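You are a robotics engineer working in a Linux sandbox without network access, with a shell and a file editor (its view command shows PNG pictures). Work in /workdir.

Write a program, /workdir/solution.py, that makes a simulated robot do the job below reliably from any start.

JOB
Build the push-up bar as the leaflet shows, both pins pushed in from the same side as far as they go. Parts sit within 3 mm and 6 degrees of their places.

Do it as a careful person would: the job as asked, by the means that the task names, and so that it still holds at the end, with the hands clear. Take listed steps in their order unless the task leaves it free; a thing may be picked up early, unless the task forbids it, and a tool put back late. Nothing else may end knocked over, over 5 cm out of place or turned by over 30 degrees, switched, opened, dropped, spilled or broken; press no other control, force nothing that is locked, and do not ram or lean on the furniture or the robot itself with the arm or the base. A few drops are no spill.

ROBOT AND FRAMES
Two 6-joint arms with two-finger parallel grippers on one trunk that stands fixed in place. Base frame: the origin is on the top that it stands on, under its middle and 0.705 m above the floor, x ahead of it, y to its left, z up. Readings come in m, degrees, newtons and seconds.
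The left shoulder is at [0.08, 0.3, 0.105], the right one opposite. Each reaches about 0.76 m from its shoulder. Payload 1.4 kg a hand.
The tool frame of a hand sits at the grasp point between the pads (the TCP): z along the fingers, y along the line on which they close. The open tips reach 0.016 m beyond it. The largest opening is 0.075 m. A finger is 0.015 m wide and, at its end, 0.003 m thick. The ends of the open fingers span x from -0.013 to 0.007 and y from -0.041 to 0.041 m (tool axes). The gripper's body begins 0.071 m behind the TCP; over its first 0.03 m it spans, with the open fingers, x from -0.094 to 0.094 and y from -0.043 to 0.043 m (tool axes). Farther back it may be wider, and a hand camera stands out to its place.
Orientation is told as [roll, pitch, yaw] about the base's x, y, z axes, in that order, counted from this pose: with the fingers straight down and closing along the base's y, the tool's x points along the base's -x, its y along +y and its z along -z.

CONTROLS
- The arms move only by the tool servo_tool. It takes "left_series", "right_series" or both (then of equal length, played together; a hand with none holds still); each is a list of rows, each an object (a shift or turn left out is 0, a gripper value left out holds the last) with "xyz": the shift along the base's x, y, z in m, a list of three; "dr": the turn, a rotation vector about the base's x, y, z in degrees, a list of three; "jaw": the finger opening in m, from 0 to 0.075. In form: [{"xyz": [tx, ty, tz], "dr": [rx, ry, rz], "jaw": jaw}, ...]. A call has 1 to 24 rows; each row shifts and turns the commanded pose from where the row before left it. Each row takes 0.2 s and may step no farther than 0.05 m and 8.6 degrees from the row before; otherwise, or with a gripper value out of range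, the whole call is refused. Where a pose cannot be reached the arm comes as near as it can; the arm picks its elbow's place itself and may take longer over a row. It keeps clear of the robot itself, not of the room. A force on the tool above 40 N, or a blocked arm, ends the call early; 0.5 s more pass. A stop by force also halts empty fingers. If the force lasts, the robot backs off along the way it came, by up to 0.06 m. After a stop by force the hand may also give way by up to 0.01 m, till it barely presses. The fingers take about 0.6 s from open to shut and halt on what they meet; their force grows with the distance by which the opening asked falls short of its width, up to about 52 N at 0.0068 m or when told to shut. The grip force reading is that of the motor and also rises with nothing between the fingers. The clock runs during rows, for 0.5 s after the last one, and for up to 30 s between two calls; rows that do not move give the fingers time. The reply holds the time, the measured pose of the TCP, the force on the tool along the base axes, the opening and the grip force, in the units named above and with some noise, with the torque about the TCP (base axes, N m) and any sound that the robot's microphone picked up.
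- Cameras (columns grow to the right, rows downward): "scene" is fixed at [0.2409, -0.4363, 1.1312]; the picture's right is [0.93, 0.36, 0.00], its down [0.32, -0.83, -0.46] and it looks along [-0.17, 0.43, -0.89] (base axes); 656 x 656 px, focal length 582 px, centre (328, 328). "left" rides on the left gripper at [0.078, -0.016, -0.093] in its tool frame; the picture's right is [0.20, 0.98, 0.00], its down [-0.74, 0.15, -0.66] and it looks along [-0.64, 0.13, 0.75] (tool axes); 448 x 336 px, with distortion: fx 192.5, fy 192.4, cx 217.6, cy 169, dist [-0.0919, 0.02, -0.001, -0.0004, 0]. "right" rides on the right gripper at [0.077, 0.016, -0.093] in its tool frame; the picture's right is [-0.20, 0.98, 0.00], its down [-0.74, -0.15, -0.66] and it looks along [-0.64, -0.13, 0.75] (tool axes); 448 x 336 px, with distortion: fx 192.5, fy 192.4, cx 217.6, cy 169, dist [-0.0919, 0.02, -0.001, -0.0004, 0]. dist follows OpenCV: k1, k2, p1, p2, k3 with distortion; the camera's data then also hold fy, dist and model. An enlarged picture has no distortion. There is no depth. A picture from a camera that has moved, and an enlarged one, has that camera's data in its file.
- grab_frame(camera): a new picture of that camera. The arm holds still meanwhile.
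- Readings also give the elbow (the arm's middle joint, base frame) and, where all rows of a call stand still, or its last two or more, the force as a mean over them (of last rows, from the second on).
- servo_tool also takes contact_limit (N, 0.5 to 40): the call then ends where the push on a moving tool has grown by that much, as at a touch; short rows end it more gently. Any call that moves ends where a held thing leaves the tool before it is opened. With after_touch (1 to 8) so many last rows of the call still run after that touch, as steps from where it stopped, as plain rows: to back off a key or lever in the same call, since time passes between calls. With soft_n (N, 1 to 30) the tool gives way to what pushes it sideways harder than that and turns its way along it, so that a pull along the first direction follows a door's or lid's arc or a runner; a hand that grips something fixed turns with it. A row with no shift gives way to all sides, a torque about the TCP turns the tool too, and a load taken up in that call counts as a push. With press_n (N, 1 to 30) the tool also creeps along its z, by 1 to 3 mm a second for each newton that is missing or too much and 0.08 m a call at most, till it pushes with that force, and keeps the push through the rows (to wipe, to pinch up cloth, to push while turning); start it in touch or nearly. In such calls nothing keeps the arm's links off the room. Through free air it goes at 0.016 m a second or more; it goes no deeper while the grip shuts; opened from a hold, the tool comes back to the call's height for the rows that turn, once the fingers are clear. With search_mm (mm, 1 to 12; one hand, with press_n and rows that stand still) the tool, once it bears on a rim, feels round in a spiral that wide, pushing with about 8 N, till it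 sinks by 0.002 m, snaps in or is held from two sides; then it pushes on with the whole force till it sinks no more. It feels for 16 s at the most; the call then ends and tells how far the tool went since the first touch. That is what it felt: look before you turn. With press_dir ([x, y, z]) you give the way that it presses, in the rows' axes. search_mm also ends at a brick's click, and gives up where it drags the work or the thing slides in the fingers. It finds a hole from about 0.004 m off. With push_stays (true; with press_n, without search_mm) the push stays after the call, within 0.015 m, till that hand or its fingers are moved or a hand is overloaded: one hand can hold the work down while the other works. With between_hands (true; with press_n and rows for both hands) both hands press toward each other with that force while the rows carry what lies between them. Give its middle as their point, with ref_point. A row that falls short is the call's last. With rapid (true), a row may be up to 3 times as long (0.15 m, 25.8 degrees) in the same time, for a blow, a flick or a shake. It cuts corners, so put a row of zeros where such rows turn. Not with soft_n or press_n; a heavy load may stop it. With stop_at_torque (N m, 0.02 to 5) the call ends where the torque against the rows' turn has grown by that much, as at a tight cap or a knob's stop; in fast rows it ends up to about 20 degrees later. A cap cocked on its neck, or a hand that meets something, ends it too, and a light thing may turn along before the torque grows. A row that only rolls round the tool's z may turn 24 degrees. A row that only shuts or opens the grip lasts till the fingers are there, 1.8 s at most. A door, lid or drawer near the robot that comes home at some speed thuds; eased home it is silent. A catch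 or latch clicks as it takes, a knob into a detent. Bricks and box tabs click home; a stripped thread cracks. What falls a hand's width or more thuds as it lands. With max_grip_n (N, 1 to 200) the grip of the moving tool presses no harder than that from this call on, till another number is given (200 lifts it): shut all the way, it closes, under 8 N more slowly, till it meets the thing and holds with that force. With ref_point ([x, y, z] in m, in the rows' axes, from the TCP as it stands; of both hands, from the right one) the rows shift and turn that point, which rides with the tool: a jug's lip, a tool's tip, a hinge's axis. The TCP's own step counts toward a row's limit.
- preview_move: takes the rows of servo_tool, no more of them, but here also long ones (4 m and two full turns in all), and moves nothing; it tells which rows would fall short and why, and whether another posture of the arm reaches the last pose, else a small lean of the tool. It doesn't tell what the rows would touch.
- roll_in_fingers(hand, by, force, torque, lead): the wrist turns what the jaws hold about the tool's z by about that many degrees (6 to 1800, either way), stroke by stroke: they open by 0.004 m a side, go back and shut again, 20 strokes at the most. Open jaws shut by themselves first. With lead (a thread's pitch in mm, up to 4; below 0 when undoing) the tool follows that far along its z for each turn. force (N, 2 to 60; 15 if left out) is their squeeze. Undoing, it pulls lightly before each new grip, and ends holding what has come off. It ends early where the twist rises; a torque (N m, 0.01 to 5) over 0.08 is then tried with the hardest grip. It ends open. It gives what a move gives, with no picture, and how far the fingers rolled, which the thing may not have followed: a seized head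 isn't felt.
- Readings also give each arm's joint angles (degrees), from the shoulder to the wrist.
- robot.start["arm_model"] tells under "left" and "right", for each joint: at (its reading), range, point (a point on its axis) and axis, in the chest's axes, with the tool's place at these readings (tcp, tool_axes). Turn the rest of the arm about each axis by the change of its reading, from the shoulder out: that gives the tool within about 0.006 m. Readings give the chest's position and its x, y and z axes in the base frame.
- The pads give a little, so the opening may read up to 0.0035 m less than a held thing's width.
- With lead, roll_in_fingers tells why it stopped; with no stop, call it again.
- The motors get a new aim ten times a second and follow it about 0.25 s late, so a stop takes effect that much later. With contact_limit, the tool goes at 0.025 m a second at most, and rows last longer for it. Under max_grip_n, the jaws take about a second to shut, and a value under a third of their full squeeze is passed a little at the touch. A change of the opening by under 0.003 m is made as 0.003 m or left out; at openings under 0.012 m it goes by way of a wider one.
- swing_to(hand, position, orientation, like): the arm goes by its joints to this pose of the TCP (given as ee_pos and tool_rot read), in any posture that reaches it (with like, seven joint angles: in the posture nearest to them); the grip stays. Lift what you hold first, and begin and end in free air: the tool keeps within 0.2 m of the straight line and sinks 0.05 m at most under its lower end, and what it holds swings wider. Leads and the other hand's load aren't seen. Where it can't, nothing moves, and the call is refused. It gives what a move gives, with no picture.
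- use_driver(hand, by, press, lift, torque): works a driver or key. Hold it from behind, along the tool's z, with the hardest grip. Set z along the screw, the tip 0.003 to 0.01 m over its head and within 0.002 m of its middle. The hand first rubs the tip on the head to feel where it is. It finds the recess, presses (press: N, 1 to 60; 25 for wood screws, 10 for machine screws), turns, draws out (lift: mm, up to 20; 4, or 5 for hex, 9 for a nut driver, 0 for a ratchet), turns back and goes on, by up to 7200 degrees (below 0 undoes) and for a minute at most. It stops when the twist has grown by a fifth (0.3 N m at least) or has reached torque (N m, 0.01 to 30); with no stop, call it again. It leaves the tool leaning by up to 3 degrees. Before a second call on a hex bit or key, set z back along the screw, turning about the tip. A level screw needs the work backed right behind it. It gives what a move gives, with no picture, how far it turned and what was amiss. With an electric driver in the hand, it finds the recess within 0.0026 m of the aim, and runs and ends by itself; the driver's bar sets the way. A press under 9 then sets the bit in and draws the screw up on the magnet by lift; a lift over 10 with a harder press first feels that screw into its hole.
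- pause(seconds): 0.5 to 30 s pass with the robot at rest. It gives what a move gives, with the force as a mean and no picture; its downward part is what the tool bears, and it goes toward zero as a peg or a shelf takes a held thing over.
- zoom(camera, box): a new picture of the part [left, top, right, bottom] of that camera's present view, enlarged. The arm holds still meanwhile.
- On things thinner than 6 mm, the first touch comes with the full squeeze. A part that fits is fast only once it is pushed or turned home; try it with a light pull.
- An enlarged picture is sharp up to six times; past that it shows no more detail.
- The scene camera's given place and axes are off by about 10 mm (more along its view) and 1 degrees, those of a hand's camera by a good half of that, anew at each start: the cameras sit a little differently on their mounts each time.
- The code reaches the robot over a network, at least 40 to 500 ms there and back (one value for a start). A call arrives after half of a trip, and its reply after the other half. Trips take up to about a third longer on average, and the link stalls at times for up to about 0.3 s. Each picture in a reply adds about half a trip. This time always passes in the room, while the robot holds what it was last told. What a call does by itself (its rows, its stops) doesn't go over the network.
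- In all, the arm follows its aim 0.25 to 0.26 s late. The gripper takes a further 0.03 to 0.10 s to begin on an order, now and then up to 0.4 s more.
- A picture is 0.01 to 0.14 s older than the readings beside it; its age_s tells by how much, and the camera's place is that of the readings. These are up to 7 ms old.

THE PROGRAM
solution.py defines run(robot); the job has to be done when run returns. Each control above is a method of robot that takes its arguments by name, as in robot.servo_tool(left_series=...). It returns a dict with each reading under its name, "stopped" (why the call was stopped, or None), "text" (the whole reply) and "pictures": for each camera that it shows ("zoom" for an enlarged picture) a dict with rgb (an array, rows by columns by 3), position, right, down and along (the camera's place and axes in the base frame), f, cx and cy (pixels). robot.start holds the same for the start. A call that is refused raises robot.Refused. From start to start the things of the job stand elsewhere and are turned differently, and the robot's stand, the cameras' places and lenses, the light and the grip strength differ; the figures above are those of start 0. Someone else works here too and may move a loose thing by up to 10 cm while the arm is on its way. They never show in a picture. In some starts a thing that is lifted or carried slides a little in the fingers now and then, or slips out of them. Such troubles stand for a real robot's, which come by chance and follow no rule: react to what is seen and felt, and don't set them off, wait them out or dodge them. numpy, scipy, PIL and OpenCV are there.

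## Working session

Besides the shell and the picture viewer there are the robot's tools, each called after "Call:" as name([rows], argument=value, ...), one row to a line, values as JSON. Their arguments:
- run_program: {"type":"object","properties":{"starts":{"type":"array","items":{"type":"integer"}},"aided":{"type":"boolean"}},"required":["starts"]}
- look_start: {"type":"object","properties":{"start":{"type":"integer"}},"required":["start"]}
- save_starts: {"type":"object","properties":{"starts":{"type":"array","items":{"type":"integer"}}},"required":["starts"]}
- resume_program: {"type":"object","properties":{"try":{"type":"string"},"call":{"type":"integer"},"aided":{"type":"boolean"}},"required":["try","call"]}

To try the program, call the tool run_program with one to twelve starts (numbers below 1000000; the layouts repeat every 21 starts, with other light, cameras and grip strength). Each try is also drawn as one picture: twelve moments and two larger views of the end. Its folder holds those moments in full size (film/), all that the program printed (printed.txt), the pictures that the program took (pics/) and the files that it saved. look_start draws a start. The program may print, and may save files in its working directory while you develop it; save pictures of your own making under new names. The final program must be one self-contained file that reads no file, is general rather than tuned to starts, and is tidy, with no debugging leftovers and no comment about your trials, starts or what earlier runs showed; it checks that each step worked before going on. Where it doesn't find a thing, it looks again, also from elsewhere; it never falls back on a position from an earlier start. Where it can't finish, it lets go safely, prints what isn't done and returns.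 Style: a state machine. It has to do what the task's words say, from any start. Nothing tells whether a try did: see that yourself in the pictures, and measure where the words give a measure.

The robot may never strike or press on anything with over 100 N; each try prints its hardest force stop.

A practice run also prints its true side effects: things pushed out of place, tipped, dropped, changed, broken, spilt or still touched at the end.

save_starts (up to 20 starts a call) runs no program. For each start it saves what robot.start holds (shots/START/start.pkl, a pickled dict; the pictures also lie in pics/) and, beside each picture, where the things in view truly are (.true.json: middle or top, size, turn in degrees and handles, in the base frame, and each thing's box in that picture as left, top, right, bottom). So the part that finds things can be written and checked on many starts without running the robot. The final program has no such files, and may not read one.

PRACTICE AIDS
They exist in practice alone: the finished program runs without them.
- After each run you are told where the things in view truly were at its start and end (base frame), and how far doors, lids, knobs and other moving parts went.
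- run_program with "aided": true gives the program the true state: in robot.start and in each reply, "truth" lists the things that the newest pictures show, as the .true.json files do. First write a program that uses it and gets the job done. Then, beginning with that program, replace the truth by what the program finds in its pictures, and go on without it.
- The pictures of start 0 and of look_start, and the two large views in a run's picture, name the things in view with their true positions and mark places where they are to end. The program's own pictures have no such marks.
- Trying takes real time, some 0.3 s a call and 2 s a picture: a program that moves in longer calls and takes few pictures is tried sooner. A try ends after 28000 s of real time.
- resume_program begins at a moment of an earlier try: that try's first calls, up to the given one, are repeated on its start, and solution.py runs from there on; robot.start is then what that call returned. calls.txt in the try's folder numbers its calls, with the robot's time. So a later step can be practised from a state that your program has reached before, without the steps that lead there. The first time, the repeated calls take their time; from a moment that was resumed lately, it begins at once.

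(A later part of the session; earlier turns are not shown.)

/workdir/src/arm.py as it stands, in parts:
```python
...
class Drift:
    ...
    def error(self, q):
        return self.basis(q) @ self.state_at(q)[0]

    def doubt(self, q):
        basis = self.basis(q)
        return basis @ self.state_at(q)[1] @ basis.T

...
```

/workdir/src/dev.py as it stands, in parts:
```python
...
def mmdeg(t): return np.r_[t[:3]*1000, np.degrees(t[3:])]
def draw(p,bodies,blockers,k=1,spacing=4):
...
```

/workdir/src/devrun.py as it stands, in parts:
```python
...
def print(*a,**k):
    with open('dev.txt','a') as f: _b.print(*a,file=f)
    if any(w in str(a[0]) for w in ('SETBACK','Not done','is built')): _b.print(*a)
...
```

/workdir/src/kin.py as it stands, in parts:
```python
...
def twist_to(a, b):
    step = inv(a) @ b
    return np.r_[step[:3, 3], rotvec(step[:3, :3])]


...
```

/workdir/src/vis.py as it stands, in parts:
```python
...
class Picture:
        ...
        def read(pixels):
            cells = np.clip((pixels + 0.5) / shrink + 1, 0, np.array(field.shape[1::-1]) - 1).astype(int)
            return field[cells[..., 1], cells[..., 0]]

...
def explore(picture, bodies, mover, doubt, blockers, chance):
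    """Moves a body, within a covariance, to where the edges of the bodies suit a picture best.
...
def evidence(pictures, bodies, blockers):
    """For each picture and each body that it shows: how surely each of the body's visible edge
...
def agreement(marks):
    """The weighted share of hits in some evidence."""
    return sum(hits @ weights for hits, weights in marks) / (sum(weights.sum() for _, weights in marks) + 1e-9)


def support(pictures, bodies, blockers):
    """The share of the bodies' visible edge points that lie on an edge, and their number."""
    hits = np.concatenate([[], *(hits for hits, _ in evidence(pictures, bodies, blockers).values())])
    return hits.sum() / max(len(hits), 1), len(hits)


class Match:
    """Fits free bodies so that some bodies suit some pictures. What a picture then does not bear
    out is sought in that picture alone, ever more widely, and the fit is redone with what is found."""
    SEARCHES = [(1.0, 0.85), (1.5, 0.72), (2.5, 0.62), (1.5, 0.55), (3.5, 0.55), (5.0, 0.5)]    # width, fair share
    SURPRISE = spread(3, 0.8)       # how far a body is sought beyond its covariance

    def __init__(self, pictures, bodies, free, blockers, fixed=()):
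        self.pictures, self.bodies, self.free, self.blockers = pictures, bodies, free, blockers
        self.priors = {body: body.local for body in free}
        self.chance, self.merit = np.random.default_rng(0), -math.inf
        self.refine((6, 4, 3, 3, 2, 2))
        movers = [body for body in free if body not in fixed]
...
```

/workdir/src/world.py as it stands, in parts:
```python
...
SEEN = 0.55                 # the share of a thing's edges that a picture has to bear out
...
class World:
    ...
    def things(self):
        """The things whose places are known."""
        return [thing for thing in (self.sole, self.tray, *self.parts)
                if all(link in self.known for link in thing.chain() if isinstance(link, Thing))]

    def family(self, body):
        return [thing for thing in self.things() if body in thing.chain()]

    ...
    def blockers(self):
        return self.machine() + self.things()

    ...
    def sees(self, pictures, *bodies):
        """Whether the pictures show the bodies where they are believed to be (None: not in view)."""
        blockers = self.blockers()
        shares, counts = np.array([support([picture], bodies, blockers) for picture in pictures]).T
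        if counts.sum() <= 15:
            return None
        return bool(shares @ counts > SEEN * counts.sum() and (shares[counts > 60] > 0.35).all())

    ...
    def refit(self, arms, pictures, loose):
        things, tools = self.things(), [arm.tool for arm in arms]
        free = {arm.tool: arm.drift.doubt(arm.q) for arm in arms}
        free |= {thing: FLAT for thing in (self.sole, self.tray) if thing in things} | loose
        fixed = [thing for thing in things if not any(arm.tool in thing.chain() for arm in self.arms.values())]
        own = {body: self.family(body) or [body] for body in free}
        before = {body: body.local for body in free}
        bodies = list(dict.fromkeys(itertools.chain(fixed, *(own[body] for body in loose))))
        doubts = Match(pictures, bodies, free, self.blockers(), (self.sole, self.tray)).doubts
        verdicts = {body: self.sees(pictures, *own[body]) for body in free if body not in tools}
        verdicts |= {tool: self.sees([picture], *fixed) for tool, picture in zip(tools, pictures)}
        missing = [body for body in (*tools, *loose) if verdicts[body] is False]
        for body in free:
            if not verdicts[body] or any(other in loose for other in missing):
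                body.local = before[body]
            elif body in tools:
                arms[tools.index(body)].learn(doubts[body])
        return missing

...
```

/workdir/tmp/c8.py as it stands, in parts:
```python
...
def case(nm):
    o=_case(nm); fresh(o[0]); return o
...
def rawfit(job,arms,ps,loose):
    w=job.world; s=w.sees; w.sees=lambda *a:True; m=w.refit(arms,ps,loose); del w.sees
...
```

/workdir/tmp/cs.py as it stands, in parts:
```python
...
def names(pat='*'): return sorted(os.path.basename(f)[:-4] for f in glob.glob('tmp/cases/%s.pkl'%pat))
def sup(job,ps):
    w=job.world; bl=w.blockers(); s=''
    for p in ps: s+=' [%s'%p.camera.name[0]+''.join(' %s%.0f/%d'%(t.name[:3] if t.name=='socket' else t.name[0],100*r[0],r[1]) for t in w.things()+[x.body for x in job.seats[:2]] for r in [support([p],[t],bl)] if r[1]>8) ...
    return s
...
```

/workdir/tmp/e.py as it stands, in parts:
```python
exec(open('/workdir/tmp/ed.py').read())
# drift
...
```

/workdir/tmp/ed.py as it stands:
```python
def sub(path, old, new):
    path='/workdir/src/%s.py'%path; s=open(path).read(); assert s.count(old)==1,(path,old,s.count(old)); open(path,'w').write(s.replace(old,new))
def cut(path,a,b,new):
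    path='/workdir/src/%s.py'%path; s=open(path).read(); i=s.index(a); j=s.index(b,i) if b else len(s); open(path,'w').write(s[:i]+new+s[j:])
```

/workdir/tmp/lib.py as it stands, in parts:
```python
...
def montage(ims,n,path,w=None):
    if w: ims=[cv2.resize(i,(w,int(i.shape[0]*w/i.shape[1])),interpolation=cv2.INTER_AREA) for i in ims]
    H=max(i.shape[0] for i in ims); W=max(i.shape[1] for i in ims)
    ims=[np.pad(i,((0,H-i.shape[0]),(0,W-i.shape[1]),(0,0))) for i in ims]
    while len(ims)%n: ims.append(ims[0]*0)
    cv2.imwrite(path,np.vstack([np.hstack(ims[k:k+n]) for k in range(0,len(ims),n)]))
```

```bash
cd /workdir && cat > tmp/all.py <<'EOF'
"""refit all stored looks; list the doubtful ones"""
exec(open('/workdir/tmp/c8.py').read().split("if __name__")[0])
T=[];n=0
for nm in names(sys.argv[2] if len(sys.argv)>2 else '*')[int(sys.argv[1])::2]:
    job,arms,ps,loose,state,r=case(nm); w=job.world; t0=time.process_time(); m=w.refit(arms,ps,loose); T.append(time.process_time()-t0)
    e=err(job.part,r)-(err(w.sole,r) if state!='FETCH' and job.target in job.seats else 0); bl=w.blockers()
    low=[1 for p in ps for t in w.things() for s,c in [support([p],[t],bl)] if c>25 and s<.55 and t is not w.tray]
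    if m or low or np.nanmax(np.abs(np.r_[e,0]))>2.6: print(nm,state[:3],sup(job,ps),[b.name for b in m] or '',e.round(1),'%.1fs'%T[-1],flush=True)
print(len(T),'mean %.1f max %.1f'%(np.mean(T),max(T)))
EOF
(python tmp/all.py 0 > tmp/o1 2>&1 &); timeout 570 python tmp/all.py 1 > tmp/o2 2>&1; sleep 5; sort tmp/o1 tmp/o2 | cut -c1-230
```

```text
015_start1_044 ENT  [l s38/79 u92/146 soc8/9] [s s96/280 u71/129 soc59/13] ['socket'] [ 1.5 -0.3  1.4] 0.9s
015_start1_150 CAR  [r s87/67 t84/48 u89/77 u84/35 g85/39 p32/33] [s s95/153 u98/27 g68/73]  [ 1.3 -0.2  2. ] 1.8s
015_start1_221 CAR  [r s93/89 t79/138 u80/136 u91/55 g81/86 p43/28 p81/17] [s s95/154 t90/329 u96/45 u94/69 g71/50]  [-1.3 -0.6  0.2] 0.7s
015_start1_260 CAR  [r s98/67 t68/167 u66/70 u89/80 g77/94 p33/43 p86/22] [s s89/153 t90/329 u94/113 u99/118 g85/89 p80/29]  [ 0.3 -0.2 -0.8] 0.7s
015_start1_293 CAR  [r s97/79 t74/141 u67/102 u88/64 g91/99 p37/37 p81/20] [s s89/152 t91/329 u95/113 u98/107 g81/90 p79/29]  [ 0.2  0.1 -0.6] 0.5s
015_start1_329 REL  [l s88/16 t85/183 u86/186 g80/159 p86/29] [r s99/45 t78/231 u88/191 g76/114 p66/47] [s s97/309 t98/196 u91/222 g48/122 p93/46]  [-0.1  0.5  0.4] 1.9s
016_start0_176 FET  [l t96/264 p93/44 p28/46] [s t48/191 p97/58 p99/63]  [ 1.   1.2 -1.3] 0.7s
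016_start0_179 FET  [l t95/228 p99/41 p29/45] [s t94/175 p92/22 p27/63]  [0.9 0.3 0.1] 0.5s
016_start0_185 CAR  [l s24/39 t95/225 u50/17 p99/17] [s t97/531 p99/80]  [ 1.  -0.5 -1.6] 0.5s
016_start0_194 REL  [l s67/42 t94/309 u88/16 p76/52] [s t95/567 p54/116]  [ 1.2  0.  -0.4] 1.9s
016_start0_239 PUS  [l s100/44 u80/131 g81/162 p93/50] [s s87/177 u86/245 g95/158 p54/41]  [-0.1  0.3  0.2] 5.1s
016_start0_269 LAY  [l s42/38 t92/172 p97/18] [s t96/514 p57/65]  [ 0.5 -1.1 -0.5] 1.5s
016_start0_289 CAR  [r s95/33 t74/64 u92/83 g86/40 p76/31] [s s91/127 t89/148 u81/50 u87/130 g88/156 p46/31]  [-1.4  0.6  0.3] 0.6s
016_start0_301 ENT  [l s99/91 t41/23 u82/109 g96/11 p91/81] [r s76/73 t64/147 u94/209 g83/102 p88/72] [s s93/201 t100/86 u85/223 g96/178 p43/62]  [-0.8 -0.6  0.6] 4.6s
016_start0_305 ENT  [l s97/81 t39/19 u72/152 g97/104 p94/61] [r s76/72 t53/117 u93/206 g81/102 p89/64] [s s93/198 t99/86 u87/219 g94/179 p30/44]  [ 0.2 -0.6  1. ] 6.9s
016_start0_309 PUS  [l s93/79 t49/26 u90/193 g86/151 p90/44] [r s80/73 t54/84 u95/206 g83/101 p80/50] [s s93/180 t99/54 u87/220 g92/179 p37/33]  [-0.2 -0.1  1. ] 7.5s
016_start2_155 CAR  [l t85/244 p97/17]  [-1.  -2.8 -0.5] 0.1s
016_start2_157 LAY  [l t87/202 p95/17]  [-0.3 -2.6 -0.4] 0.1s
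016_start2_168 FET  [l s25/39 t99/312 u98/12 p69/98]  [-0.3  0.8 -1.1] 0.6s
016_start2_176 CAR  [r s92/84 t79/29 u88/106 g83/34 p49/18] [s s99/92 t85/27 u84/81 u85/115 g89/57]  [-2.2  0.9  3.7] 0.7s
016_start3_050 CAR  [l s87/86 u93/103 soc83/24]  [7.4 0.1 5.3] 0.6s
016_start3_052 ENT  [l s94/80 u94/104 soc81/15]  [3.9 0.7 3.1] 0.4s
016_start3_055 ENT  [l s73/78 u94/103 soc96/15]  [8.  2.1 5.9] 0.3s
016_start3_057 ENT  [l s77/78 u94/103 soc70/15]  [7.5 1.1 4.7] 0.9s
016_start3_060 ENT  [l s74/77 u94/103 soc95/14]  [8.4 1.6 5.5] 0.3s
016_start3_062 ENT  [l s81/76 u95/102 soc94/13]  [6.7 0.7 4.5] 0.4s
016_start3_065 ENT  [l s90/76 u94/101 soc82/13]  [4.4 1.1 3. ] 0.6s
016_start3_068 ENT  [l s77/76 u94/101 soc94/11]  [6.7 1.  4.7] 0.3s
016_start3_071 ENT  [l s84/77 u94/103 soc94/13]  [6.4 1.2 3.9] 0.4s
016_start3_074 ENT  [l s80/76 u94/102 soc92/11]  [6.7 0.5 4.3] 0.4s
016_start3_076 ENT  [l s83/75 u93/102 soc93/11]  [6.7 0.9 3.9] 0.4s
016_start3_090 CAR  [l s90/79 u94/105 soc97/16]  [6.3 1.3 4.4] 0.1s
016_start3_092 ENT  [l s98/77 u93/102 soc96/15]  [4.  0.5 2.7] 0.1s
016_start3_095 ENT  [l s94/78 u93/102 soc93/15]  [5.  0.9 2.9] 0.1s
016_start3_097 ENT  [l s94/78 u92/102 soc96/15]  [4.9 1.2 2.9] 0.1s
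016_start3_100 ENT  [l s93/77 u93/102 soc77/13]  [4.5 1.  2.6] 0.4s
016_start3_103 ENT  [l s95/76 u92/102 soc95/11]  [4.5 1.1 3.8] 0.1s
016_start3_106 ENT  [l s96/75 u91/102 soc86/14]  [4.1 1.6 3.6] 0.1s
016_start3_108 ENT  [l s100/68 u93/87]  [3.8 1.  1.9] 0.1s
016_start3_110 PUS  [l s100/69 u92/84]  [3.4 1.2 1.9] 0.1s
016_start3_114 PUS  [l s100/70 u94/83]  [3.3 1.1 1.5] 0.1s
016_start3_127 CAR  [l s97/76 u89/102 soc93/22]  [3.3 0.8 2.2] 0.1s
016_start3_129 ENT  [l s99/77 u92/103 soc92/15]  [2.8 0.4 2.4] 0.1s
016_start3_132 ENT  [l s100/76 u92/102 soc97/11]  [3.  0.1 2.5] 0.1s
016_start3_142 PUS  [l s100/70 u92/83]  [3.4 1.3 1.1] 0.1s
016_start3_159 CAR  [l s95/77 u93/101 soc86/22]  [2.7 0.6 1.8] 0.1s
016_start3_161 ENT  [l s100/77 u90/101 soc98/15]  [2.8 1.3 1.8] 0.1s
016_start3_164 ENT  [l s98/76 u92/102 soc91/12]  [2.7 0.7 1.7] 0.1s
016_start3_168 PUS  [l s100/69 u92/83]  [3.  1.3 1.5] 0.1s
016_start3_170 PUS  [l s100/69 u91/83]  [2.8 1.2 1.6] 0.1s
016_start3_187 ENT  [l s99/77 u91/103 soc92/12]  [2.8 1.2 1.8] 0.1s
016_start3_191 PUS  [l s100/69 u92/83]  [2.9 1.  1.4] 0.1s
016_start3_193 PUS  [l s100/69 u91/83]  [3.2 1.1 1.5] 0.1s
016_start3_195 PUS  [l s100/68 u91/84]  [2.6 0.8 1.3] 0.1s
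017_start3_140 CAR  [l s79/25 u88/113 g80/58 p63/36]  [-2.7 -3.9 -0.9] 0.3s
017_start3_160 PUS  [r s99/89 t25/15 u90/177 u94/18 g92/148 p53/53] [l s89/43 u84/223 g85/119 p81/66] [s s68/85 u87/143 g88/83 p85/50]  [ 0.8 -0.   0.2] 2.9s
017_start3_178 REL  [r s87/141 t86/20 u76/167 u69/13 g89/138 p82/40] [l s34/45 u68/190 g83/94 p89/47] [s s93/94 u43/161 g62/106 p83/28]  [-0.5  1.4  1. ] 2.4s
017_start3_203 REL  [l t83/266 p84/51] [s s95/42 t93/352 u94/78 g71/17 p48/117]  [-0.3  1.2 -0.1] 1.6s
017_start3_212 FET  [r t93/293 p95/43] [s s92/42 t92/282 u94/78 g71/17 p54/79]  [ 0.   0.1 -0.6] 0.8s
017_start3_223 CAR  [l s88/30 u79/70 g83/54 p34/17 p51/39] [s s94/104 t69/29 u38/74 g55/112]  [-0.3 -2.3  2.1] 0.6s
017_start3_225 CAR  [r s80/248 t75/36 u96/107 u89/143 g93/84 p32/35 p98/22] [l s80/65 u90/126 g68/36 p33/39 p78/101]  [-0.5 -0.3  1.1] 2.2s
017_start4_073 ENT  [l s84/134 t44/58 u95/70 g59/74] [s s87/218 t35/51 u85/235 u77/107 g86/130 soc10/17] ['socket'] [ 0.6  1.3 -0.4] 2.4s
017_start4_142 CAR  [l t91/195 p91/96]  [1.2 0.7 2.9] 0.7s
017_start4_144 LAY  [l t89/195 p78/92]  [1.7 1.  3.3] 0.6s
017_start4_232 FET  [l t94/255 p78/79] [s s99/11 t86/525 u92/124 p64/85]  [ 1.4  2.1 -3.4] 1.3s
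017_start4_239 CAR  [r s92/47 t66/99 u76/79 u91/74 g94/89 p48/23 p52/32]  [-0.9 -0.9 -4. ] 0.5s
017_start4_245 CAR  [r s97/48 t69/132 u76/106 u93/99 g77/116 p49/42 p41/52]  [-0.4 -0.  -4.2] 0.4s
017_start4_262 CAR  [r s95/87 t69/92 u81/158 u86/64 g93/105 p50/35 p48/25]  [-0.6  0.1 -5.1] 0.4s
017_start4_269 CAR  [r s90/55 t70/96 u95/90 g88/77 p57/25] [s t88/100 u100/24]  [-0.4 -0.9 -4.2] 0.4s
017_start4_286 CAR  [r s96/111 t74/64 u87/37 u96/38 g82/54 p54/12 p49/19]  [-1.2 -0.1 -4.9] 0.4s
017_start5_026 FET  [l t78/197 u94/156 u75/41 g64/127]  [ 0.8  2.9 -0. ] 0.5s
017_start5_032 CAR  [l s89/74 u95/137 soc67/12]  [-19.3 -11.3   0.9] 0.9s
017_start5_034 ENT  [l s86/80 u95/153 soc57/11]  [-14.9  -8.4   0.4] 0.6s
017_start5_037 ENT  [l s83/80 u95/152 soc41/13]  [-14.   -8.3   0.5] 2.1s
017_start5_039 ENT  [l s84/82 u95/151 soc59/12]  [-15.3  -9.2   0.5] 0.7s
017_start5_042 ENT  [l s78/79 u96/153 soc22/15]  [-14.8  -8.2   0.3] 3.2s
017_start5_044 ENT  [l s87/80 u95/152 soc68/12]  [-17.2 -10.    0.6] 0.4s
017_start5_047 ENT  [l s86/78 u95/152 soc61/11]  [-17.2  -9.9   0.1] 0.3s
017_start5_050 ENT  [l s86/80 u95/151 soc59/12]  [-17.8  -9.2   0.8] 0.6s
017_start5_052 ENT  [l s86/80 u95/151 soc45/12]  [-17.   -9.2   0.6] 0.6s
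017_start5_056 CAR  [l s95/73 u96/154 soc100/13]  [-2.7  0.   0.6] 0.4s
017_start5_176 REL  [l t90/253 p64/99] [s t98/332 p83/110]  [ 1.3 -0.7  3.6] 1.1s
017_start5_244 FET  [r s97/76 t94/35 u89/111 u87/33 g65/91] [s s97/193 t88/148 u89/105 g89/87]  [1.5 0.3 2.8] 0.6s
017_start5_278 CAR  [r s92/103 t82/29 u93/58 u83/39 g75/17 p56/27 p77/9] [s s98/66 t87/98 u79/11 g99/71 p26/18]  [-4.4  1.3  1.6] 0.5s
017_start5_285 CAR  [l s100/56 u68/64 g100/36 p90/73]  [ 5.9  4.2 12.2] 1.2s
017_start5_309 REL  [l s93/30 u88/206 g76/145 p80/29] [s s86/43 u90/92 g49/29 p89/38]  [0.6 0.1 0.2] 0.9s
017_start5_379 REL  [l s97/88 t80/22 u90/239 g72/149 p96/21] [r s61/35 t61/71 u89/155 g92/96 p96/49] [s s94/151 t77/31 u48/138 g80/168 p62/51]  [-0.2  0.1 -0.2] 1.8s
017_start6_129 LAY  [l t9/212 p49/96] [s t94/255 p52/72] ['hold'] [ 1.2 -0.4  3.7] 2.3s
017_start6_147 CAR  [r s92/84 t72/23 u95/84 u80/19 g81/25 p28/38] [s s84/77 t65/73 u100/17 u93/21 g79/17 p33/28]  [-0.5  0.3  4.4] 0.6s
017_start6_158 ENT  [l s100/48 u83/79 g100/41 p87/88] [r s88/177 t60/15 u93/232 u99/45 g87/82 p92/102] [s s83/48 u96/26 g92/38 p52/43]  [-0.2  0.8  0.4] 3.2s
017_start6_167 CAR  [r s91/75 t85/9 u96/55 u99/26 g73/36 p57/29] [s s98/109 u80/69 g81/86 p48/44]  [1.4 0.5 0.4] 0.2s
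017_start6_174 ENT  [l s100/52 u70/81 g100/50 p89/87] [r s95/160 u97/160 u95/24 g81/101 p87/79] [s s100/89 u86/115 g89/131 p54/51]  [-0.3  0.4  0.1] 3.7s
017_start6_199 REL  [l s36/34 u92/189 g55/136 p57/33] [r s86/208 t78/18 u82/123 u87/37 g77/48 p97/29] [s s91/152 u46/122 g83/90 p99/16]  [-0.7 -0.1  1. ] 3.4s
017_start6_216 LAY  [l t98/216 p82/91] [s t97/176 p32/36]  [ 0.3  1.  -0.5] 4.2s
280 mean 0.9 max 6.9
```

```bash
cd /workdir && cat > tmp/c7.py <<'EOF'
exec(open('/workdir/tmp/c8.py').read().split("if __name__")[0])
ims=[]
for nm in sys.argv[2:]:
    job,arms,ps,loose,state,r=case(nm); w=job.world; a=arms[0]; e0=a.drift.error(a.q); b4={b:b.local for b in [*loose,w.sole]}; sd=mmdeg(np.sqrt(np.diag(a.drift.doubt(a.q)))).round(1)
    rawfit(job,arms,ps,loose)
    print(nm,sup(job,ps),'sd',sd,'d',mmdeg(a.drift.error(a.q)-e0).round(1),(err(job.part,r)-err(w.sole,r)).round(1),[(b.name,mmdeg(twist_to(b4[b],b.local)).round(1).tolist()) for b in b4])
    ims+=[draw(p,w.things(),w.blockers(),2,5) for p in ps[:int(sys.argv[1])]]
montage(ims,2,'tmp/g.jpg',800)
EOF
python tmp/c7.py 1 017_start5_032 017_start5_056 016_start3_055 017_start4_073; sed -n '/^FETCH #1/,/#56/p' runs/017_start5/dev.txt | head -12 | cut -c1-200
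```

```text
017_start5_032  [l s89/74 u95/137 soc67/12] sd [6.  6.7 5.1 1.2 1.3 0.9] d [-3.9 -2.   4.5  0.3  0.1 -0.1] [-19.3 -11.3   0.9] [('hold', [8.4, -0.0, 15.7, 0.0, 2.8, 0.1]), ('socket', [0.0, -0.0, 0.0, -0.0, -0.0, -0.0]), ('sole', [0.1, -0.0, 0.0, -0.0, 0.0, 0.0])]
017_start5_056  [l s95/73 u96/154 soc100/13] sd [7.  6.6 6.3 1.5 1.3 1.6] d [11.8  0.7 -8.9  0.1  1.4 -0.5] [-2.7  0.   0.6] [('hold', [0.2, -0.0, -0.3, -0.1, -0.3, -0.0]), ('socket', [-0.0, -0.0, 0.0, -0.0, -0.0, -0.0]), ('sole', [-0.2, 0.0, -0.0, -0.0, -0.0, 0.0])]
016_start3_055  [l s73/78 u94/103 soc96/15] sd [1.4 1.5 1.6 0.8 0.8 0.4] d [ 0.1  0.5  0.3 -0.1  0.  -0. ] [8.  2.1 5.9] [('hold', [-0.1, -0.1, -0.5, 0.1, 0.5, -0.0]), ('socket', [0.0, 0.0, -0.0, -0.0, 0.0, 0.0]), ('sole', [-0.1, 0.4, 0.0, -0.0, 0.0, -0.1])]
017_start4_073  [l s99/136 t74/57 u97/71 g83/74] [s s88/218 t61/51 u84/236 u97/107 g78/134 soc5/16] sd [0.7 0.7 0.7 0.2 0.2 0.2] d [-0.1 -0.7  0.3 -0.  -0.1  0.3] [-0.   0.7 -0.2] [('hold', [0.1, -0.1, -0.4, 0.0, 0.1, -0.1]), ('socket', [0.0, 0.0, 0.0, -0.0, 0.0, -0.0]), ('sole', [0.1, -0.0, -0.0, -0.0, 0.0, 0.0])]
FETCH #17 t=7
   #22 [l s100/31 t74/133 u88/101 u84/17 g88/73] [s s99/124 t77/288 g90/212 p95/30 p95/31] dL(-12.4 10.1 13.6 -4.8 -2.2 1.2) 1s
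   #24 [l t81/197 u94/174 u91/65 g73/144] dL(-4.6 -2.9 -1.3 0.5 -1.0 -0.0) 2s
   #26 [l t88/183 u94/156 u84/41 g82/121] dL(2.1 0.3 0.6 -0.0 0.1 0.3) 2s
CARRY #29 t=44
   #32 [l s89/68 u95/137] dL(-0.4 -2.0 2.4 0.3 0.3 -0.2) dhold(8.4 -0.0 15.7 0.0 2.8 0.1) ERRupr(-16.0 -9.1 0.8) 1s
      short 20.6 aside 6.4 turned 3.4 (4.6 4.4) w49.9
ENTER #32 t=52
   #34 [l s88/80 u94/153] dL(-0.6 -0.6 1.4 0.1 0.2 0.0) ERRupr(-14.7 -8.6 0.4) 3s
      short 17.6 aside 1.3 turned 0.6 (-0.2 1.2) w49.9
   #37 [l s80/80 u95/152] ERRupr(-14.6 -8.9 0.6) 2s
      short 21.6 aside 0.8 turned 0.2 (-0.3 -0.7) w49.9
```

View /workdir/tmp/g.jpg

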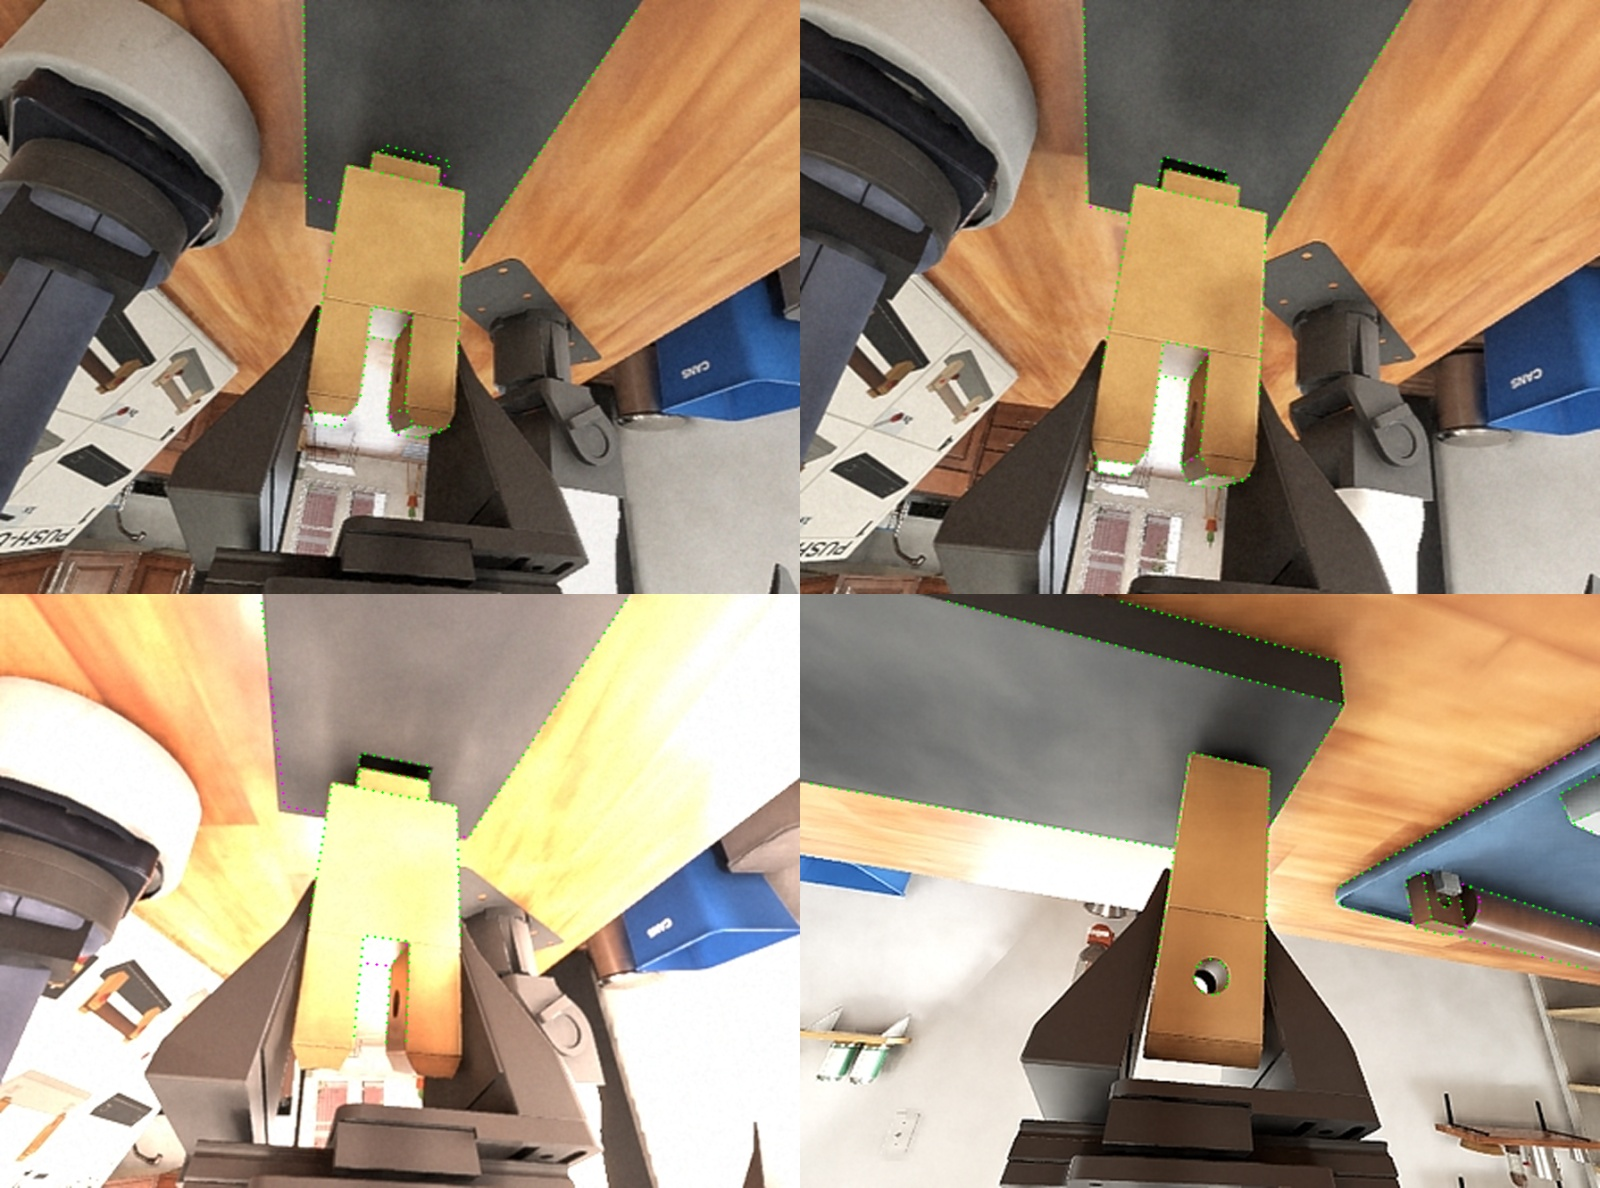

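```bash
cd /workdir && python - <<'EOF'
exec(open('tmp/ed.py').read())
sub('vis',"[(1.0, 0.85), (1.5, 0.72), (2.5, 0.62), (1.5, 0.55), (3.5, 0.55), (5.0, 0.5)]","[(1.0, 0.88), (2.0, 0.82), (3.0, 0.76), (1.5, 0.66), (4.0, 0.6), (5.0, 0.5)]")
sub('world',"own = {body: self.family(body) or [body] for body in free}","own = {body: self.family(body) or [body, self.sole] for body in free}")
sub('world',"shares @ counts > SEEN * counts.sum() and","shares @ counts > SEEN * counts.sum() - 3 and")
EOF
python tmp/c7.py 2 017_start5_032 017_start5_037 016_start3_055 017_start6_129 015_start1_044 017_start5_285 017_start4_232
```

```text
017_start5_032  [l s90/69 u95/137 soc78/9] sd [6.  6.7 5.1 1.2 1.3 0.9] d [-0.4 -2.   2.5  0.3  0.3 -0.2] [-15.9  -9.    0.8] [('hold', [8.4, -0.0, 15.7, 0.0, 2.8, 0.1]), ('socket', [0.0, 0.0, -0.0, 0.0, 0.0, 0.0]), ('sole', [0.0, -0.0, 0.0, -0.0, 0.0, 0.0])]
017_start5_037  [l s83/80 u95/152 soc50/13] sd [1.2 1.8 1.2 0.8 0.5 0.5] d [ 0.6 -0.2 -0.1  0.   0.1  0.1] [-14.   -8.3   0.5] [('hold', [-0.1, 0.1, 0.1, 0.0, 0.1, -0.1]), ('socket', [-0.1, 0.0, 0.1, 0.0, -0.0, 0.0]), ('sole', [-0.4, -0.0, 0.0, 0.0, 0.0, 0.1])]
016_start3_055  [l s80/78 u94/102 soc87/15] sd [1.4 1.5 1.6 0.8 0.8 0.4] d [-1.6  0.3  2.9 -1.   1.2 -0.3] [5.9 1.  4.2] [('hold', [-0.1, -0.1, -0.5, 0.1, 0.5, -0.0]), ('socket', [0.0, -0.1, 0.0, 0.0, 0.0, -0.0]), ('sole', [-0.0, 0.4, 0.0, 0.0, 0.0, -0.2])]
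017_start6_129  [l t99/214 p55/88] [s t94/254 p59/72] sd [0.8 0.8 0.8 0.3 0.3 0.2] d [ 0.2 -0.9  0.4  0.2  0.1  0.2] [ 0.2 -0.6  1.3] [('hold', [-3.1, -0.1, 4.1, -0.4, 4.4, 0.6]), ('sole', [0.0, 0.0, 0.0, 0.0, 0.0, 0.0])]
015_start1_044  [l s88/79 u93/147 soc9/10] [s s96/281 u96/131 soc48/12] sd [0.7 1.  1.  0.3 0.3 0.3] d [ 0.1 -0.8  0.9 -0.   0.   0.2] [ 0.6 -0.1  0.5] [('hold', [0.2, -0.0, -0.1, -0.1, 0.2, -0.0]), ('socket', [0.0, 0.0, 0.0, 0.0, -0.0, 0.0]), ('sole', [0.1, -0.1, 0.1, 0.0, 0.0, 0.0])]
017_start5_285  [l s100/56 u68/64 g100/36 p90/73] sd [1.9 2.  2.  0.9 0.5 0.4] d [ 1.4  4.1  0.8  0.  -0.1  0. ] [ 5.9  4.2 12.2] [('hold', [-3.4, -3.7, -14.5, 0.2, 0.3, 0.3]), ('socket', [-0.2, 0.4, 0.1, 1.4, -0.4, -0.0]), ('forks', [-0.0, 0.2, 0.0, -0.0, 0.0, -0.0]), ('sole', [-0.3, -0.1, 0.0, -0.0, -0.0, -0.1])]
017_start4_232  [l t94/257 p74/99] [s s99/11 t86/524 u92/124 p74/99] sd [1.  1.  0.9 0.2 0.3 0.3] d [-0.2  0.1 -0.3 -0.1  0.3 -0. ] [ 2.   1.4 -1. ] [('pin', [-0.2, -0.2, 0.3, -0.2, 2.9, 0.0]), ('sole', [0.1, -0.0, -0.0, -0.0, -0.0, 0.0])]
```

```bash
cd /workdir && sed -n '/^CHOOSE #26/,/^PUSH/p' runs/017_start5/dev.txt | cut -c1-250 | head -24; cat > tmp/c9.py <<'EOF'
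exec(open('/workdir/tmp/c8.py').read().split("if __name__")[0])
_s=Match.search; _r=Match.refine; _f=fit
def search(self,p,g,m,wd,b):
    print('  search',p.camera.name,m.name,wd,'%.2f'%b); _s(self,p,g,m,wd,b)
def fit(ps,bs,free,bl,*a,**k):
    pre=[mmdeg(twist_to(B4.get(b,b.local),b.local)).round(1).tolist() for b in free if b.name in('tool','hold','pin')]
    o=_f(ps,bs,free,bl,*a,**k); ev=evidence(ps,bs,bl)
    print('     fit',pre if len(free)==1 else '','->',[mmdeg(twist_to(B4.get(b,b.local),b.local)).round(1).tolist() for b in free if b.name in('tool','hold','pin')],'%.2f'%agreement(ev.values()),'%.2f'%sum(max(0,(h-.45)@w) for h,w in ev.values())); return o
Match.search=search
for nm in sys.argv[1:]:
    job,arms,ps,loose,state,r=case(nm); w=job.world; B4={b:b.local for b in [*loose,*(a.tool for a in arms)]}
    print(nm); w.refit(arms,ps,loose)
EOF
python tmp/c9.py 017_start5_032 017_start6_129 | cut -c1-200; python tmp/c8.py 017_start5_285 017_start6_129 017_start4_232 017_start6_216 017_start5_176 >/dev/null
```

```text
CHOOSE #260 t=450
  plan left pin -> first pin z in part (1.0 0.0 0.1) 1s
FETCH #262 t=421
   #265 [l t95/151 p73/99] [s t80/397 p80/17] dL(-1.2 0.4 -0.1 -0.4 -0.1 -0.1) dpin(1.8 1.0 0.3 -0.2 -0.3 -0.0) 2s
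   #268 [l t96/176 p55/96] [s t72/332 p81/24] dpin(0.5 -1.1 -0.0 0.9 0.9 -0.0) ERRpin(-0.2 -2.0 -0.3) 2s
CARRY #271 t=476
   #278 [r s94/103 t79/27 u93/57 u84/40 g72/17 p59/27] [s s97/66 t83/96 g99/71 p26/18] dR(-1.0 1.5 0.6 0.1 -0.4 0.5) ERRpin(-4.4 1.3 1.6) 1s
   #281 [l s98/68 g100/21 p57/78] [r s92/89 t65/93 u91/117 g71/45 p75/95 p79/25] [s s100/128 u82/20 g98/127 p36/44] dL(-4.0 -1.2 -13.3 0.1 1.8 -1.6) dR(-0.0 -0.3 1.1 -0.4 -0.1 -0.1) dhold(-0.6 3.8 14.4 -0.3 -1.5 0.1) 5s
      short 28.0 aside 3.4 turned 1.8 (2.4 -2.5) w16.6
   #285 [l s100/56 u72/64 g100/36 p60/81] dL(1.9 5.1 3.1 0.1 -0.3 0.2) dsock(-0.1 0.4 0.1 1.2 -0.2 -0.1) ERRpin(-2.0 -0.3 -3.2) 4s
      short 81.6 aside 8.4 turned 1.3 (0.2 -8.4) w16.6
ENTER #285 t=513
   #287 [l s100/43 u73/136 g90/95 p70/76] dL(1.7 2.4 10.4 -0.5 -1.0 0.8) ERRpin(-6.1 -4.2 -13.0) 4s
      short 62.9 aside 15.2 turned 0.2 (-5.1 -14.3) w16.6
   #291 [l s100/44 u67/120 g77/97 p88/77] [s s91/28 u91/163 g95/58] dhold(-1.8 -2.6 -14.8 0.1 1.5 0.1) 12s
      short 61.0 aside 18.2 turned 1.4 (8.7 16.1) w16.6
   #294 [l s100/41 u64/108 g94/102 p90/66] 6s
      short 62.0 aside 0.8 turned 0.4 (-0.1 -0.8) w16.6
   #296 [l u82/144 g83/167 p84/42] 7s
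      short 49.9 aside 1.0 turned 0.8 (-0.9 -0.4) w16.6
PUSH #296 t=552
017_start5_032
     fit  -> [[-0.5, -2.1, 2.5, 0.2, 0.2, -0.1], [-0.4, -0.0, -0.3, -0.1, 1.9, 0.1]] 0.60 0.55
  search left tool 1.0 0.71
     fit [[7.4, -3.5, -0.5, -0.1, 1.5, 0.4]] -> [[7.7, -3.2, -1.0, -0.3, 0.7, 0.1]] 0.78 0.59
     fit  -> [[7.8, -1.8, -1.5, 0.3, 0.6, -0.3], [-0.3, -0.0, -0.3, -0.1, 2.0, 0.1]] 0.63 0.61
  search left hold 1.0 0.46
     fit [[8.3, 0.1, 16.8, -0.0, 2.3, 0.3]] -> [[8.3, 0.0, 15.9, 0.1, 2.9, 0.0]] 0.94 1.01
     fit  -> [[0.4, -1.9, 2.0, 0.3, 0.3, -0.2], [8.5, -0.0, 15.6, 0.0, 2.7, 0.1]] 0.82 1.29
  search left tool 2.0 0.66
     fit [[3.2, 0.4, -3.3, 1.5, -2.7, -0.6]] -> [[-0.3, 0.4, 1.7, 1.4, 0.1, -0.7]] 0.82 0.65
     fit  -> [[-0.5, -2.0, 2.5, 0.3, 0.3, -0.2], [8.4, -0.0, 15.7, 0.0, 2.8, 0.1]] 0.87 1.57
017_start6_129
     fit  -> [[0.3, -0.9, 0.4, 0.2, 0.1, 0.2], [-1.5, 0.1, 1.9, -0.3, 2.1, 0.5]] 0.75 2.41
  search left hold 1.0 0.59
     fit [[-2.6, -0.7, 4.0, -0.7, 3.9, 0.4]] -> [[-2.2, 0.1, 3.0, -0.7, 3.3, 0.3]] 0.60 0.26
  search scene tool 1.0 0.36
     fit [[-0.9, -1.3, -0.4, -0.1, 1.5, 0.0]] -> [[-1.1, -0.9, -0.4, -0.1, 1.6, 0.2]] 0.65 0.32
     fit  -> [[0.3, -0.9, 0.4, 0.2, 0.1, 0.2], [-3.2, -0.1, 1.8, -0.4, 3.9, 0.7]] 0.77 2.51
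  search scene hold 1.0 0.67
     fit [[-3.3, -0.7, 0.8, -0.6, 5.3, 1.0]] -> [[-3.2, 0.0, 1.4, -0.5, 4.3, 0.7]] 0.65 0.32
  search left hold 2.0 0.42
     fit [[-1.7, -1.7, 2.9, -0.7, 2.6, 1.6]] -> [[-1.8, -2.6, 2.5, -1.2, 2.6, 2.4]] 0.49 0.06
  search scene tool 2.0 0.67
     fit [[0.3, -1.5, 0.3, 0.3, 0.7, 0.1]] -> [[0.2, -0.9, 0.6, 0.2, 0.6, 0.2]] 0.64 0.31
  search scene hold 2.0 0.67
     fit [[-3.3, -1.0, 2.3, -0.7, 5.2, 1.1]] -> [[-3.3, -0.2, 3.1, -0.5, 4.6, 0.7]] 0.64 0.31
  search left hold 3.0 0.42
     fit [[-1.3, -1.9, 2.2, -1.3, 1.9, 2.1]] -> [[-2.4, -0.1, 3.4, -0.7, 3.6, 0.8]] 0.52 0.12
     fit  -> [[0.2, -1.0, 0.4, 0.1, 0.1, 0.2], [-2.9, 0.0, 3.7, -0.4, 5.0, 0.7]] 0.75 2.28
  search scene tool 3.0 0.67
     fit [[0.1, -1.9, 1.1, 0.3, 1.0, 1.0]] -> [[0.0, -1.0, 1.9, 0.6, 0.6, 0.5]] 0.63 0.27
  search scene hold 3.0 0.67
     fit [[-3.4, -1.3, 9.6, 4.2, 4.8, 3.7]] -> [[-3.6, -0.4, 9.6, 4.3, 4.6, 3.3]] 0.62 0.26
  search left hold 1.5 0.42
     fit [[-2.4, -1.6, 3.6, -0.5, 4.4, 1.4]] -> [[-2.0, -2.7, 2.9, -1.0, 3.1, 2.5]] 0.52 0.12
     fit  -> [[0.2, -0.9, 0.4, 0.2, 0.1, 0.2], [-3.1, -0.1, 4.1, -0.4, 4.4, 0.6]] 0.79 2.59
  search scene tool 1.5 0.61
     fit [[0.1, -1.7, 0.1, 0.3, 0.2, 0.2]] -> [[0.0, -1.6, 0.1, 0.2, 0.3, 0.5]] 0.59 0.23
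  search scene hold 1.5 0.61
     fit [[-3.3, -1.1, 4.4, -0.5, 5.4, 1.2]] -> [[-3.3, -0.4, 5.0, -0.3, 4.5, 0.8]] 0.62 0.26
  search left hold 4.0 0.56
     fit [[-2.4, -0.7, 4.2, 0.3, 4.2, 1.4]] -> [[-2.3, 0.2, 3.2, 0.5, 3.7, 1.0]] 0.57 0.21
```

View /workdir/tmp/g.jpg

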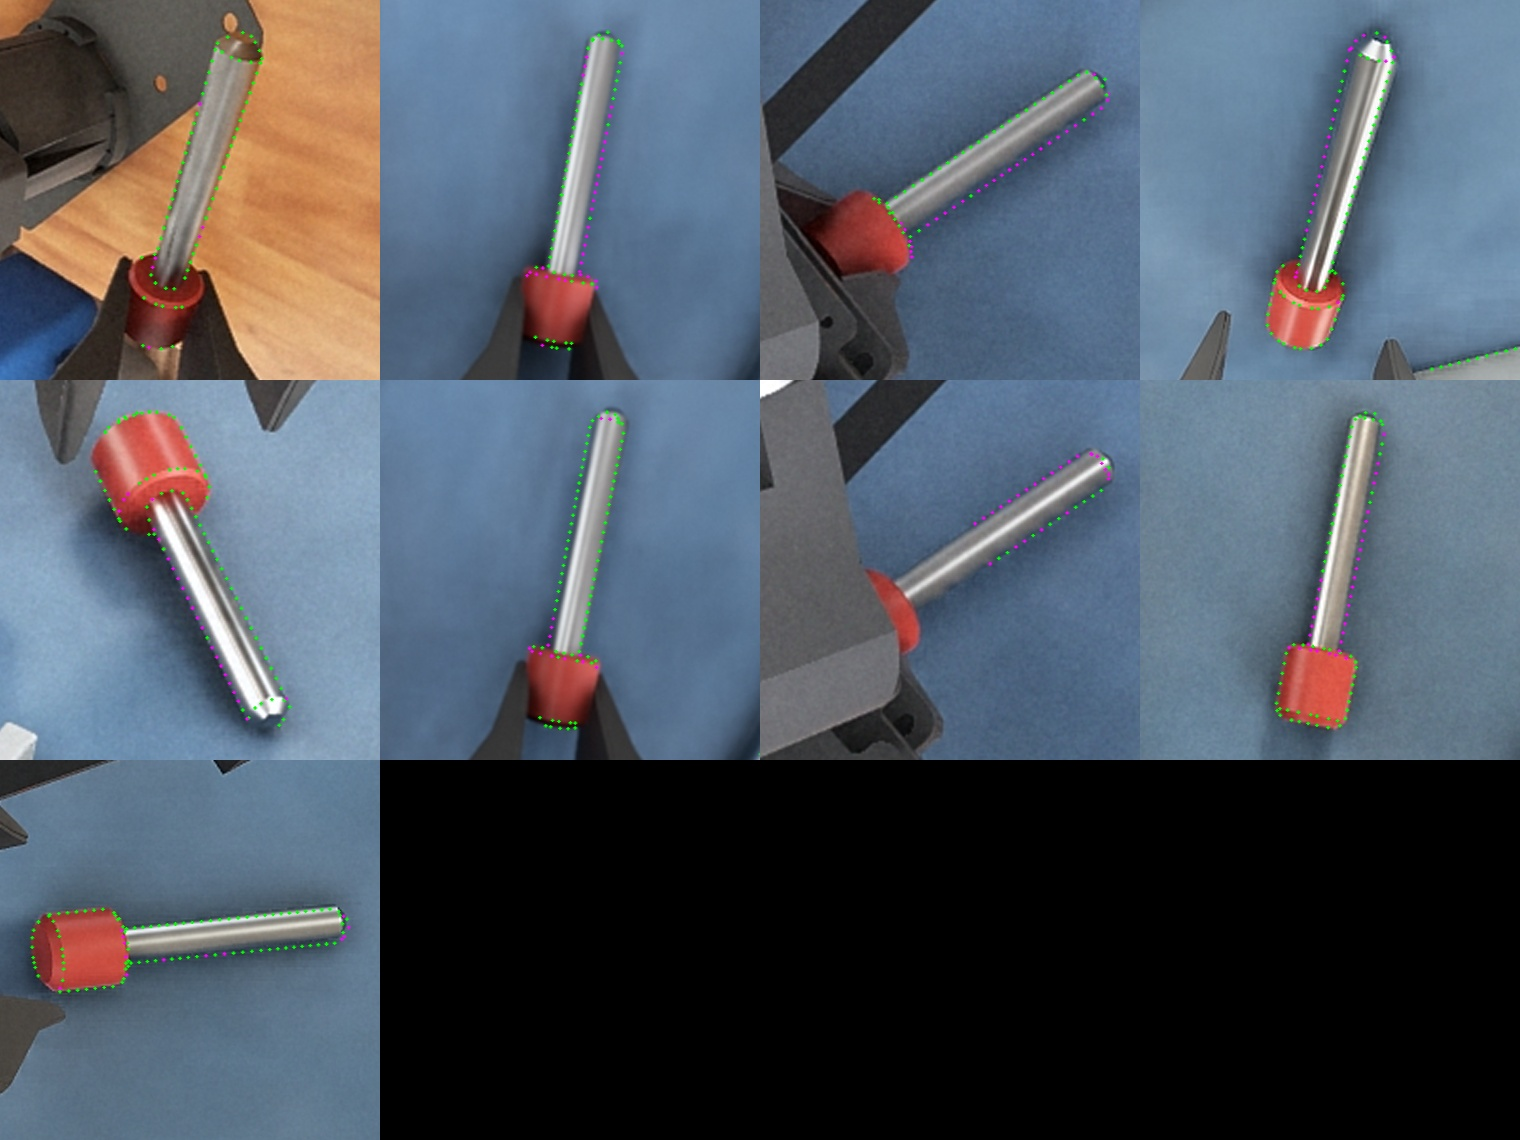

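```bash
cd /workdir && cat > tmp/c10.py <<'EOF'
exec(open('/workdir/tmp/c8.py').read().split("if __name__")[0])
job,arms,ps,loose,state,r=case(sys.argv[1]); w=job.world; a=arms[0]; t0=a.tool.local; D=a.drift.doubt(a.q)
rawfit(job,arms,ps,loose); t1=a.tool.local; bl=w.blockers(); g=[t for t in w.things() if t is not job.part]+[job.target.body]
for wd in (1,2,3):
  for k in range(6):
    a.tool.local=t1; L=wd**2*(D+Match.SURPRISE); explore(ps[0],g,a.tool,L,bl,np.random.default_rng(k)); x=mmdeg(twist_to(t0,a.tool.local)).round(1); e0=(err(job.part,r)-err(w.sole,r)).round(0)
    fit(ps[:1],g,{a.tool:L},bl,(3,3,2,2)); print(wd,x,e0,(err(job.part,r)-err(w.sole,r)).round(0),'%.2f'%agreement(evidence(ps[:1],g,bl).values()),sup(job,ps))
EOF
python tmp/c10.py 017_start5_032
```

```text
1 [-1.1 -1.9  1.   0.1 -0.2 -0.3] [-16.  -9.   2.] [-16.  -9.   1.] 0.80  [l s89/68 u95/137 soc78/9]
1 [-1.6 -1.   1.6  0.7  0.2 -0.5] [-16. -10.   2.] [-16. -10.   1.] 0.83  [l s91/69 u95/137 soc80/10]
1 [-0.  -0.1  1.   1.2 -1.  -0.4] [-15. -10.   2.] [-15. -10.   1.] 0.82  [l s91/70 u95/137 soc79/9]
1 [-1.2 -2.1  2.3  0.3 -0.3  0. ] [-17.  -9.   1.] [-16.  -9.   1.] 0.81  [l s90/69 u95/137 soc78/9]
1 [-1.7 -2.6  2.4 -0.   0.1  0.1] [-17.  -9.   1.] [-16.  -9.   1.] 0.85  [l s94/70 u95/137 soc80/10]
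1 [-1.9 -1.8  2.3  0.5  0.3 -0.2] [-17. -10.   2.] [-16.  -9.   1.] 0.82  [l s90/70 u95/137 soc80/10]
2 [ 4.1  0.  -3.5  1.3 -3.2 -0.4] [-11.  -7.   4.] [-19. -12.   1.] 0.77  [l s88/73 u95/137 soc68/12]
2 [-0.  -0.5  0.6  1.  -0.9 -0.4] [-15.  -9.   2.] [-16.  -9.   1.] 0.83  [l s91/69 u95/137 soc78/9]
2 [ 1.3  0.4 -1.7  1.4 -1.4 -0.9] [-13.  -9.   4.] [-15. -10.   1.] 0.82  [l s91/71 u95/137 soc80/10]
2 [-1.4 -0.2  1.4  0.8  0.2 -0.7] [-15. -10.   2.] [-16. -10.   1.] 0.86  [l s91/68 u95/137 soc90/10]
2 [ 0.1 -1.2 -0.1  0.7 -0.9 -0.2] [-15.  -9.   3.] [-16.  -9.   1.] 0.79  [l s89/68 u95/137]
2 [ 1.8 -1.2 -1.6  0.5 -1.9 -0.3] [-13.  -8.   3.] [-16.  -9.   1.] 0.79  [l s90/68 u95/137]
3 [ 3.8  3.  -3.2  3.  -3.2 -0.7] [-10.  -9.   4.] [-14. -12.   2.] 0.80  [l s90/71 u95/137 soc74/10]
3 [ 3.2  2.  -2.9  2.5 -2.7 -0.6] [-11.  -9.   4.] [-14. -11.   2.] 0.78  [l s89/71 u95/137 soc75/10]
3 [-1.2  2.1  0.9  2.3  0.1 -0.9] [-14. -11.   3.] [-13. -12.   2.] 0.76  [l s89/71 u95/137 soc67/10]
3 [ 2.8  0.9 -2.4  1.7 -2.5 -0.6] [-12.  -9.   4.] [-15. -10.   1.] 0.85  [l s92/71 u95/137 soc80/10]
3 [ 1.8  1.4 -2.3  2.  -1.7 -0.8] [-12.  -9.   4.] [-15. -11.   1.] 0.81  [l s90/71 u95/137 soc79/10]
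3 [ 1.7  0.8 -1.1  1.4 -1.8 -1. ] [-13.  -9.   3.] [-14. -11.   1.] 0.79  [l s90/71 u95/137 soc74/10]
```

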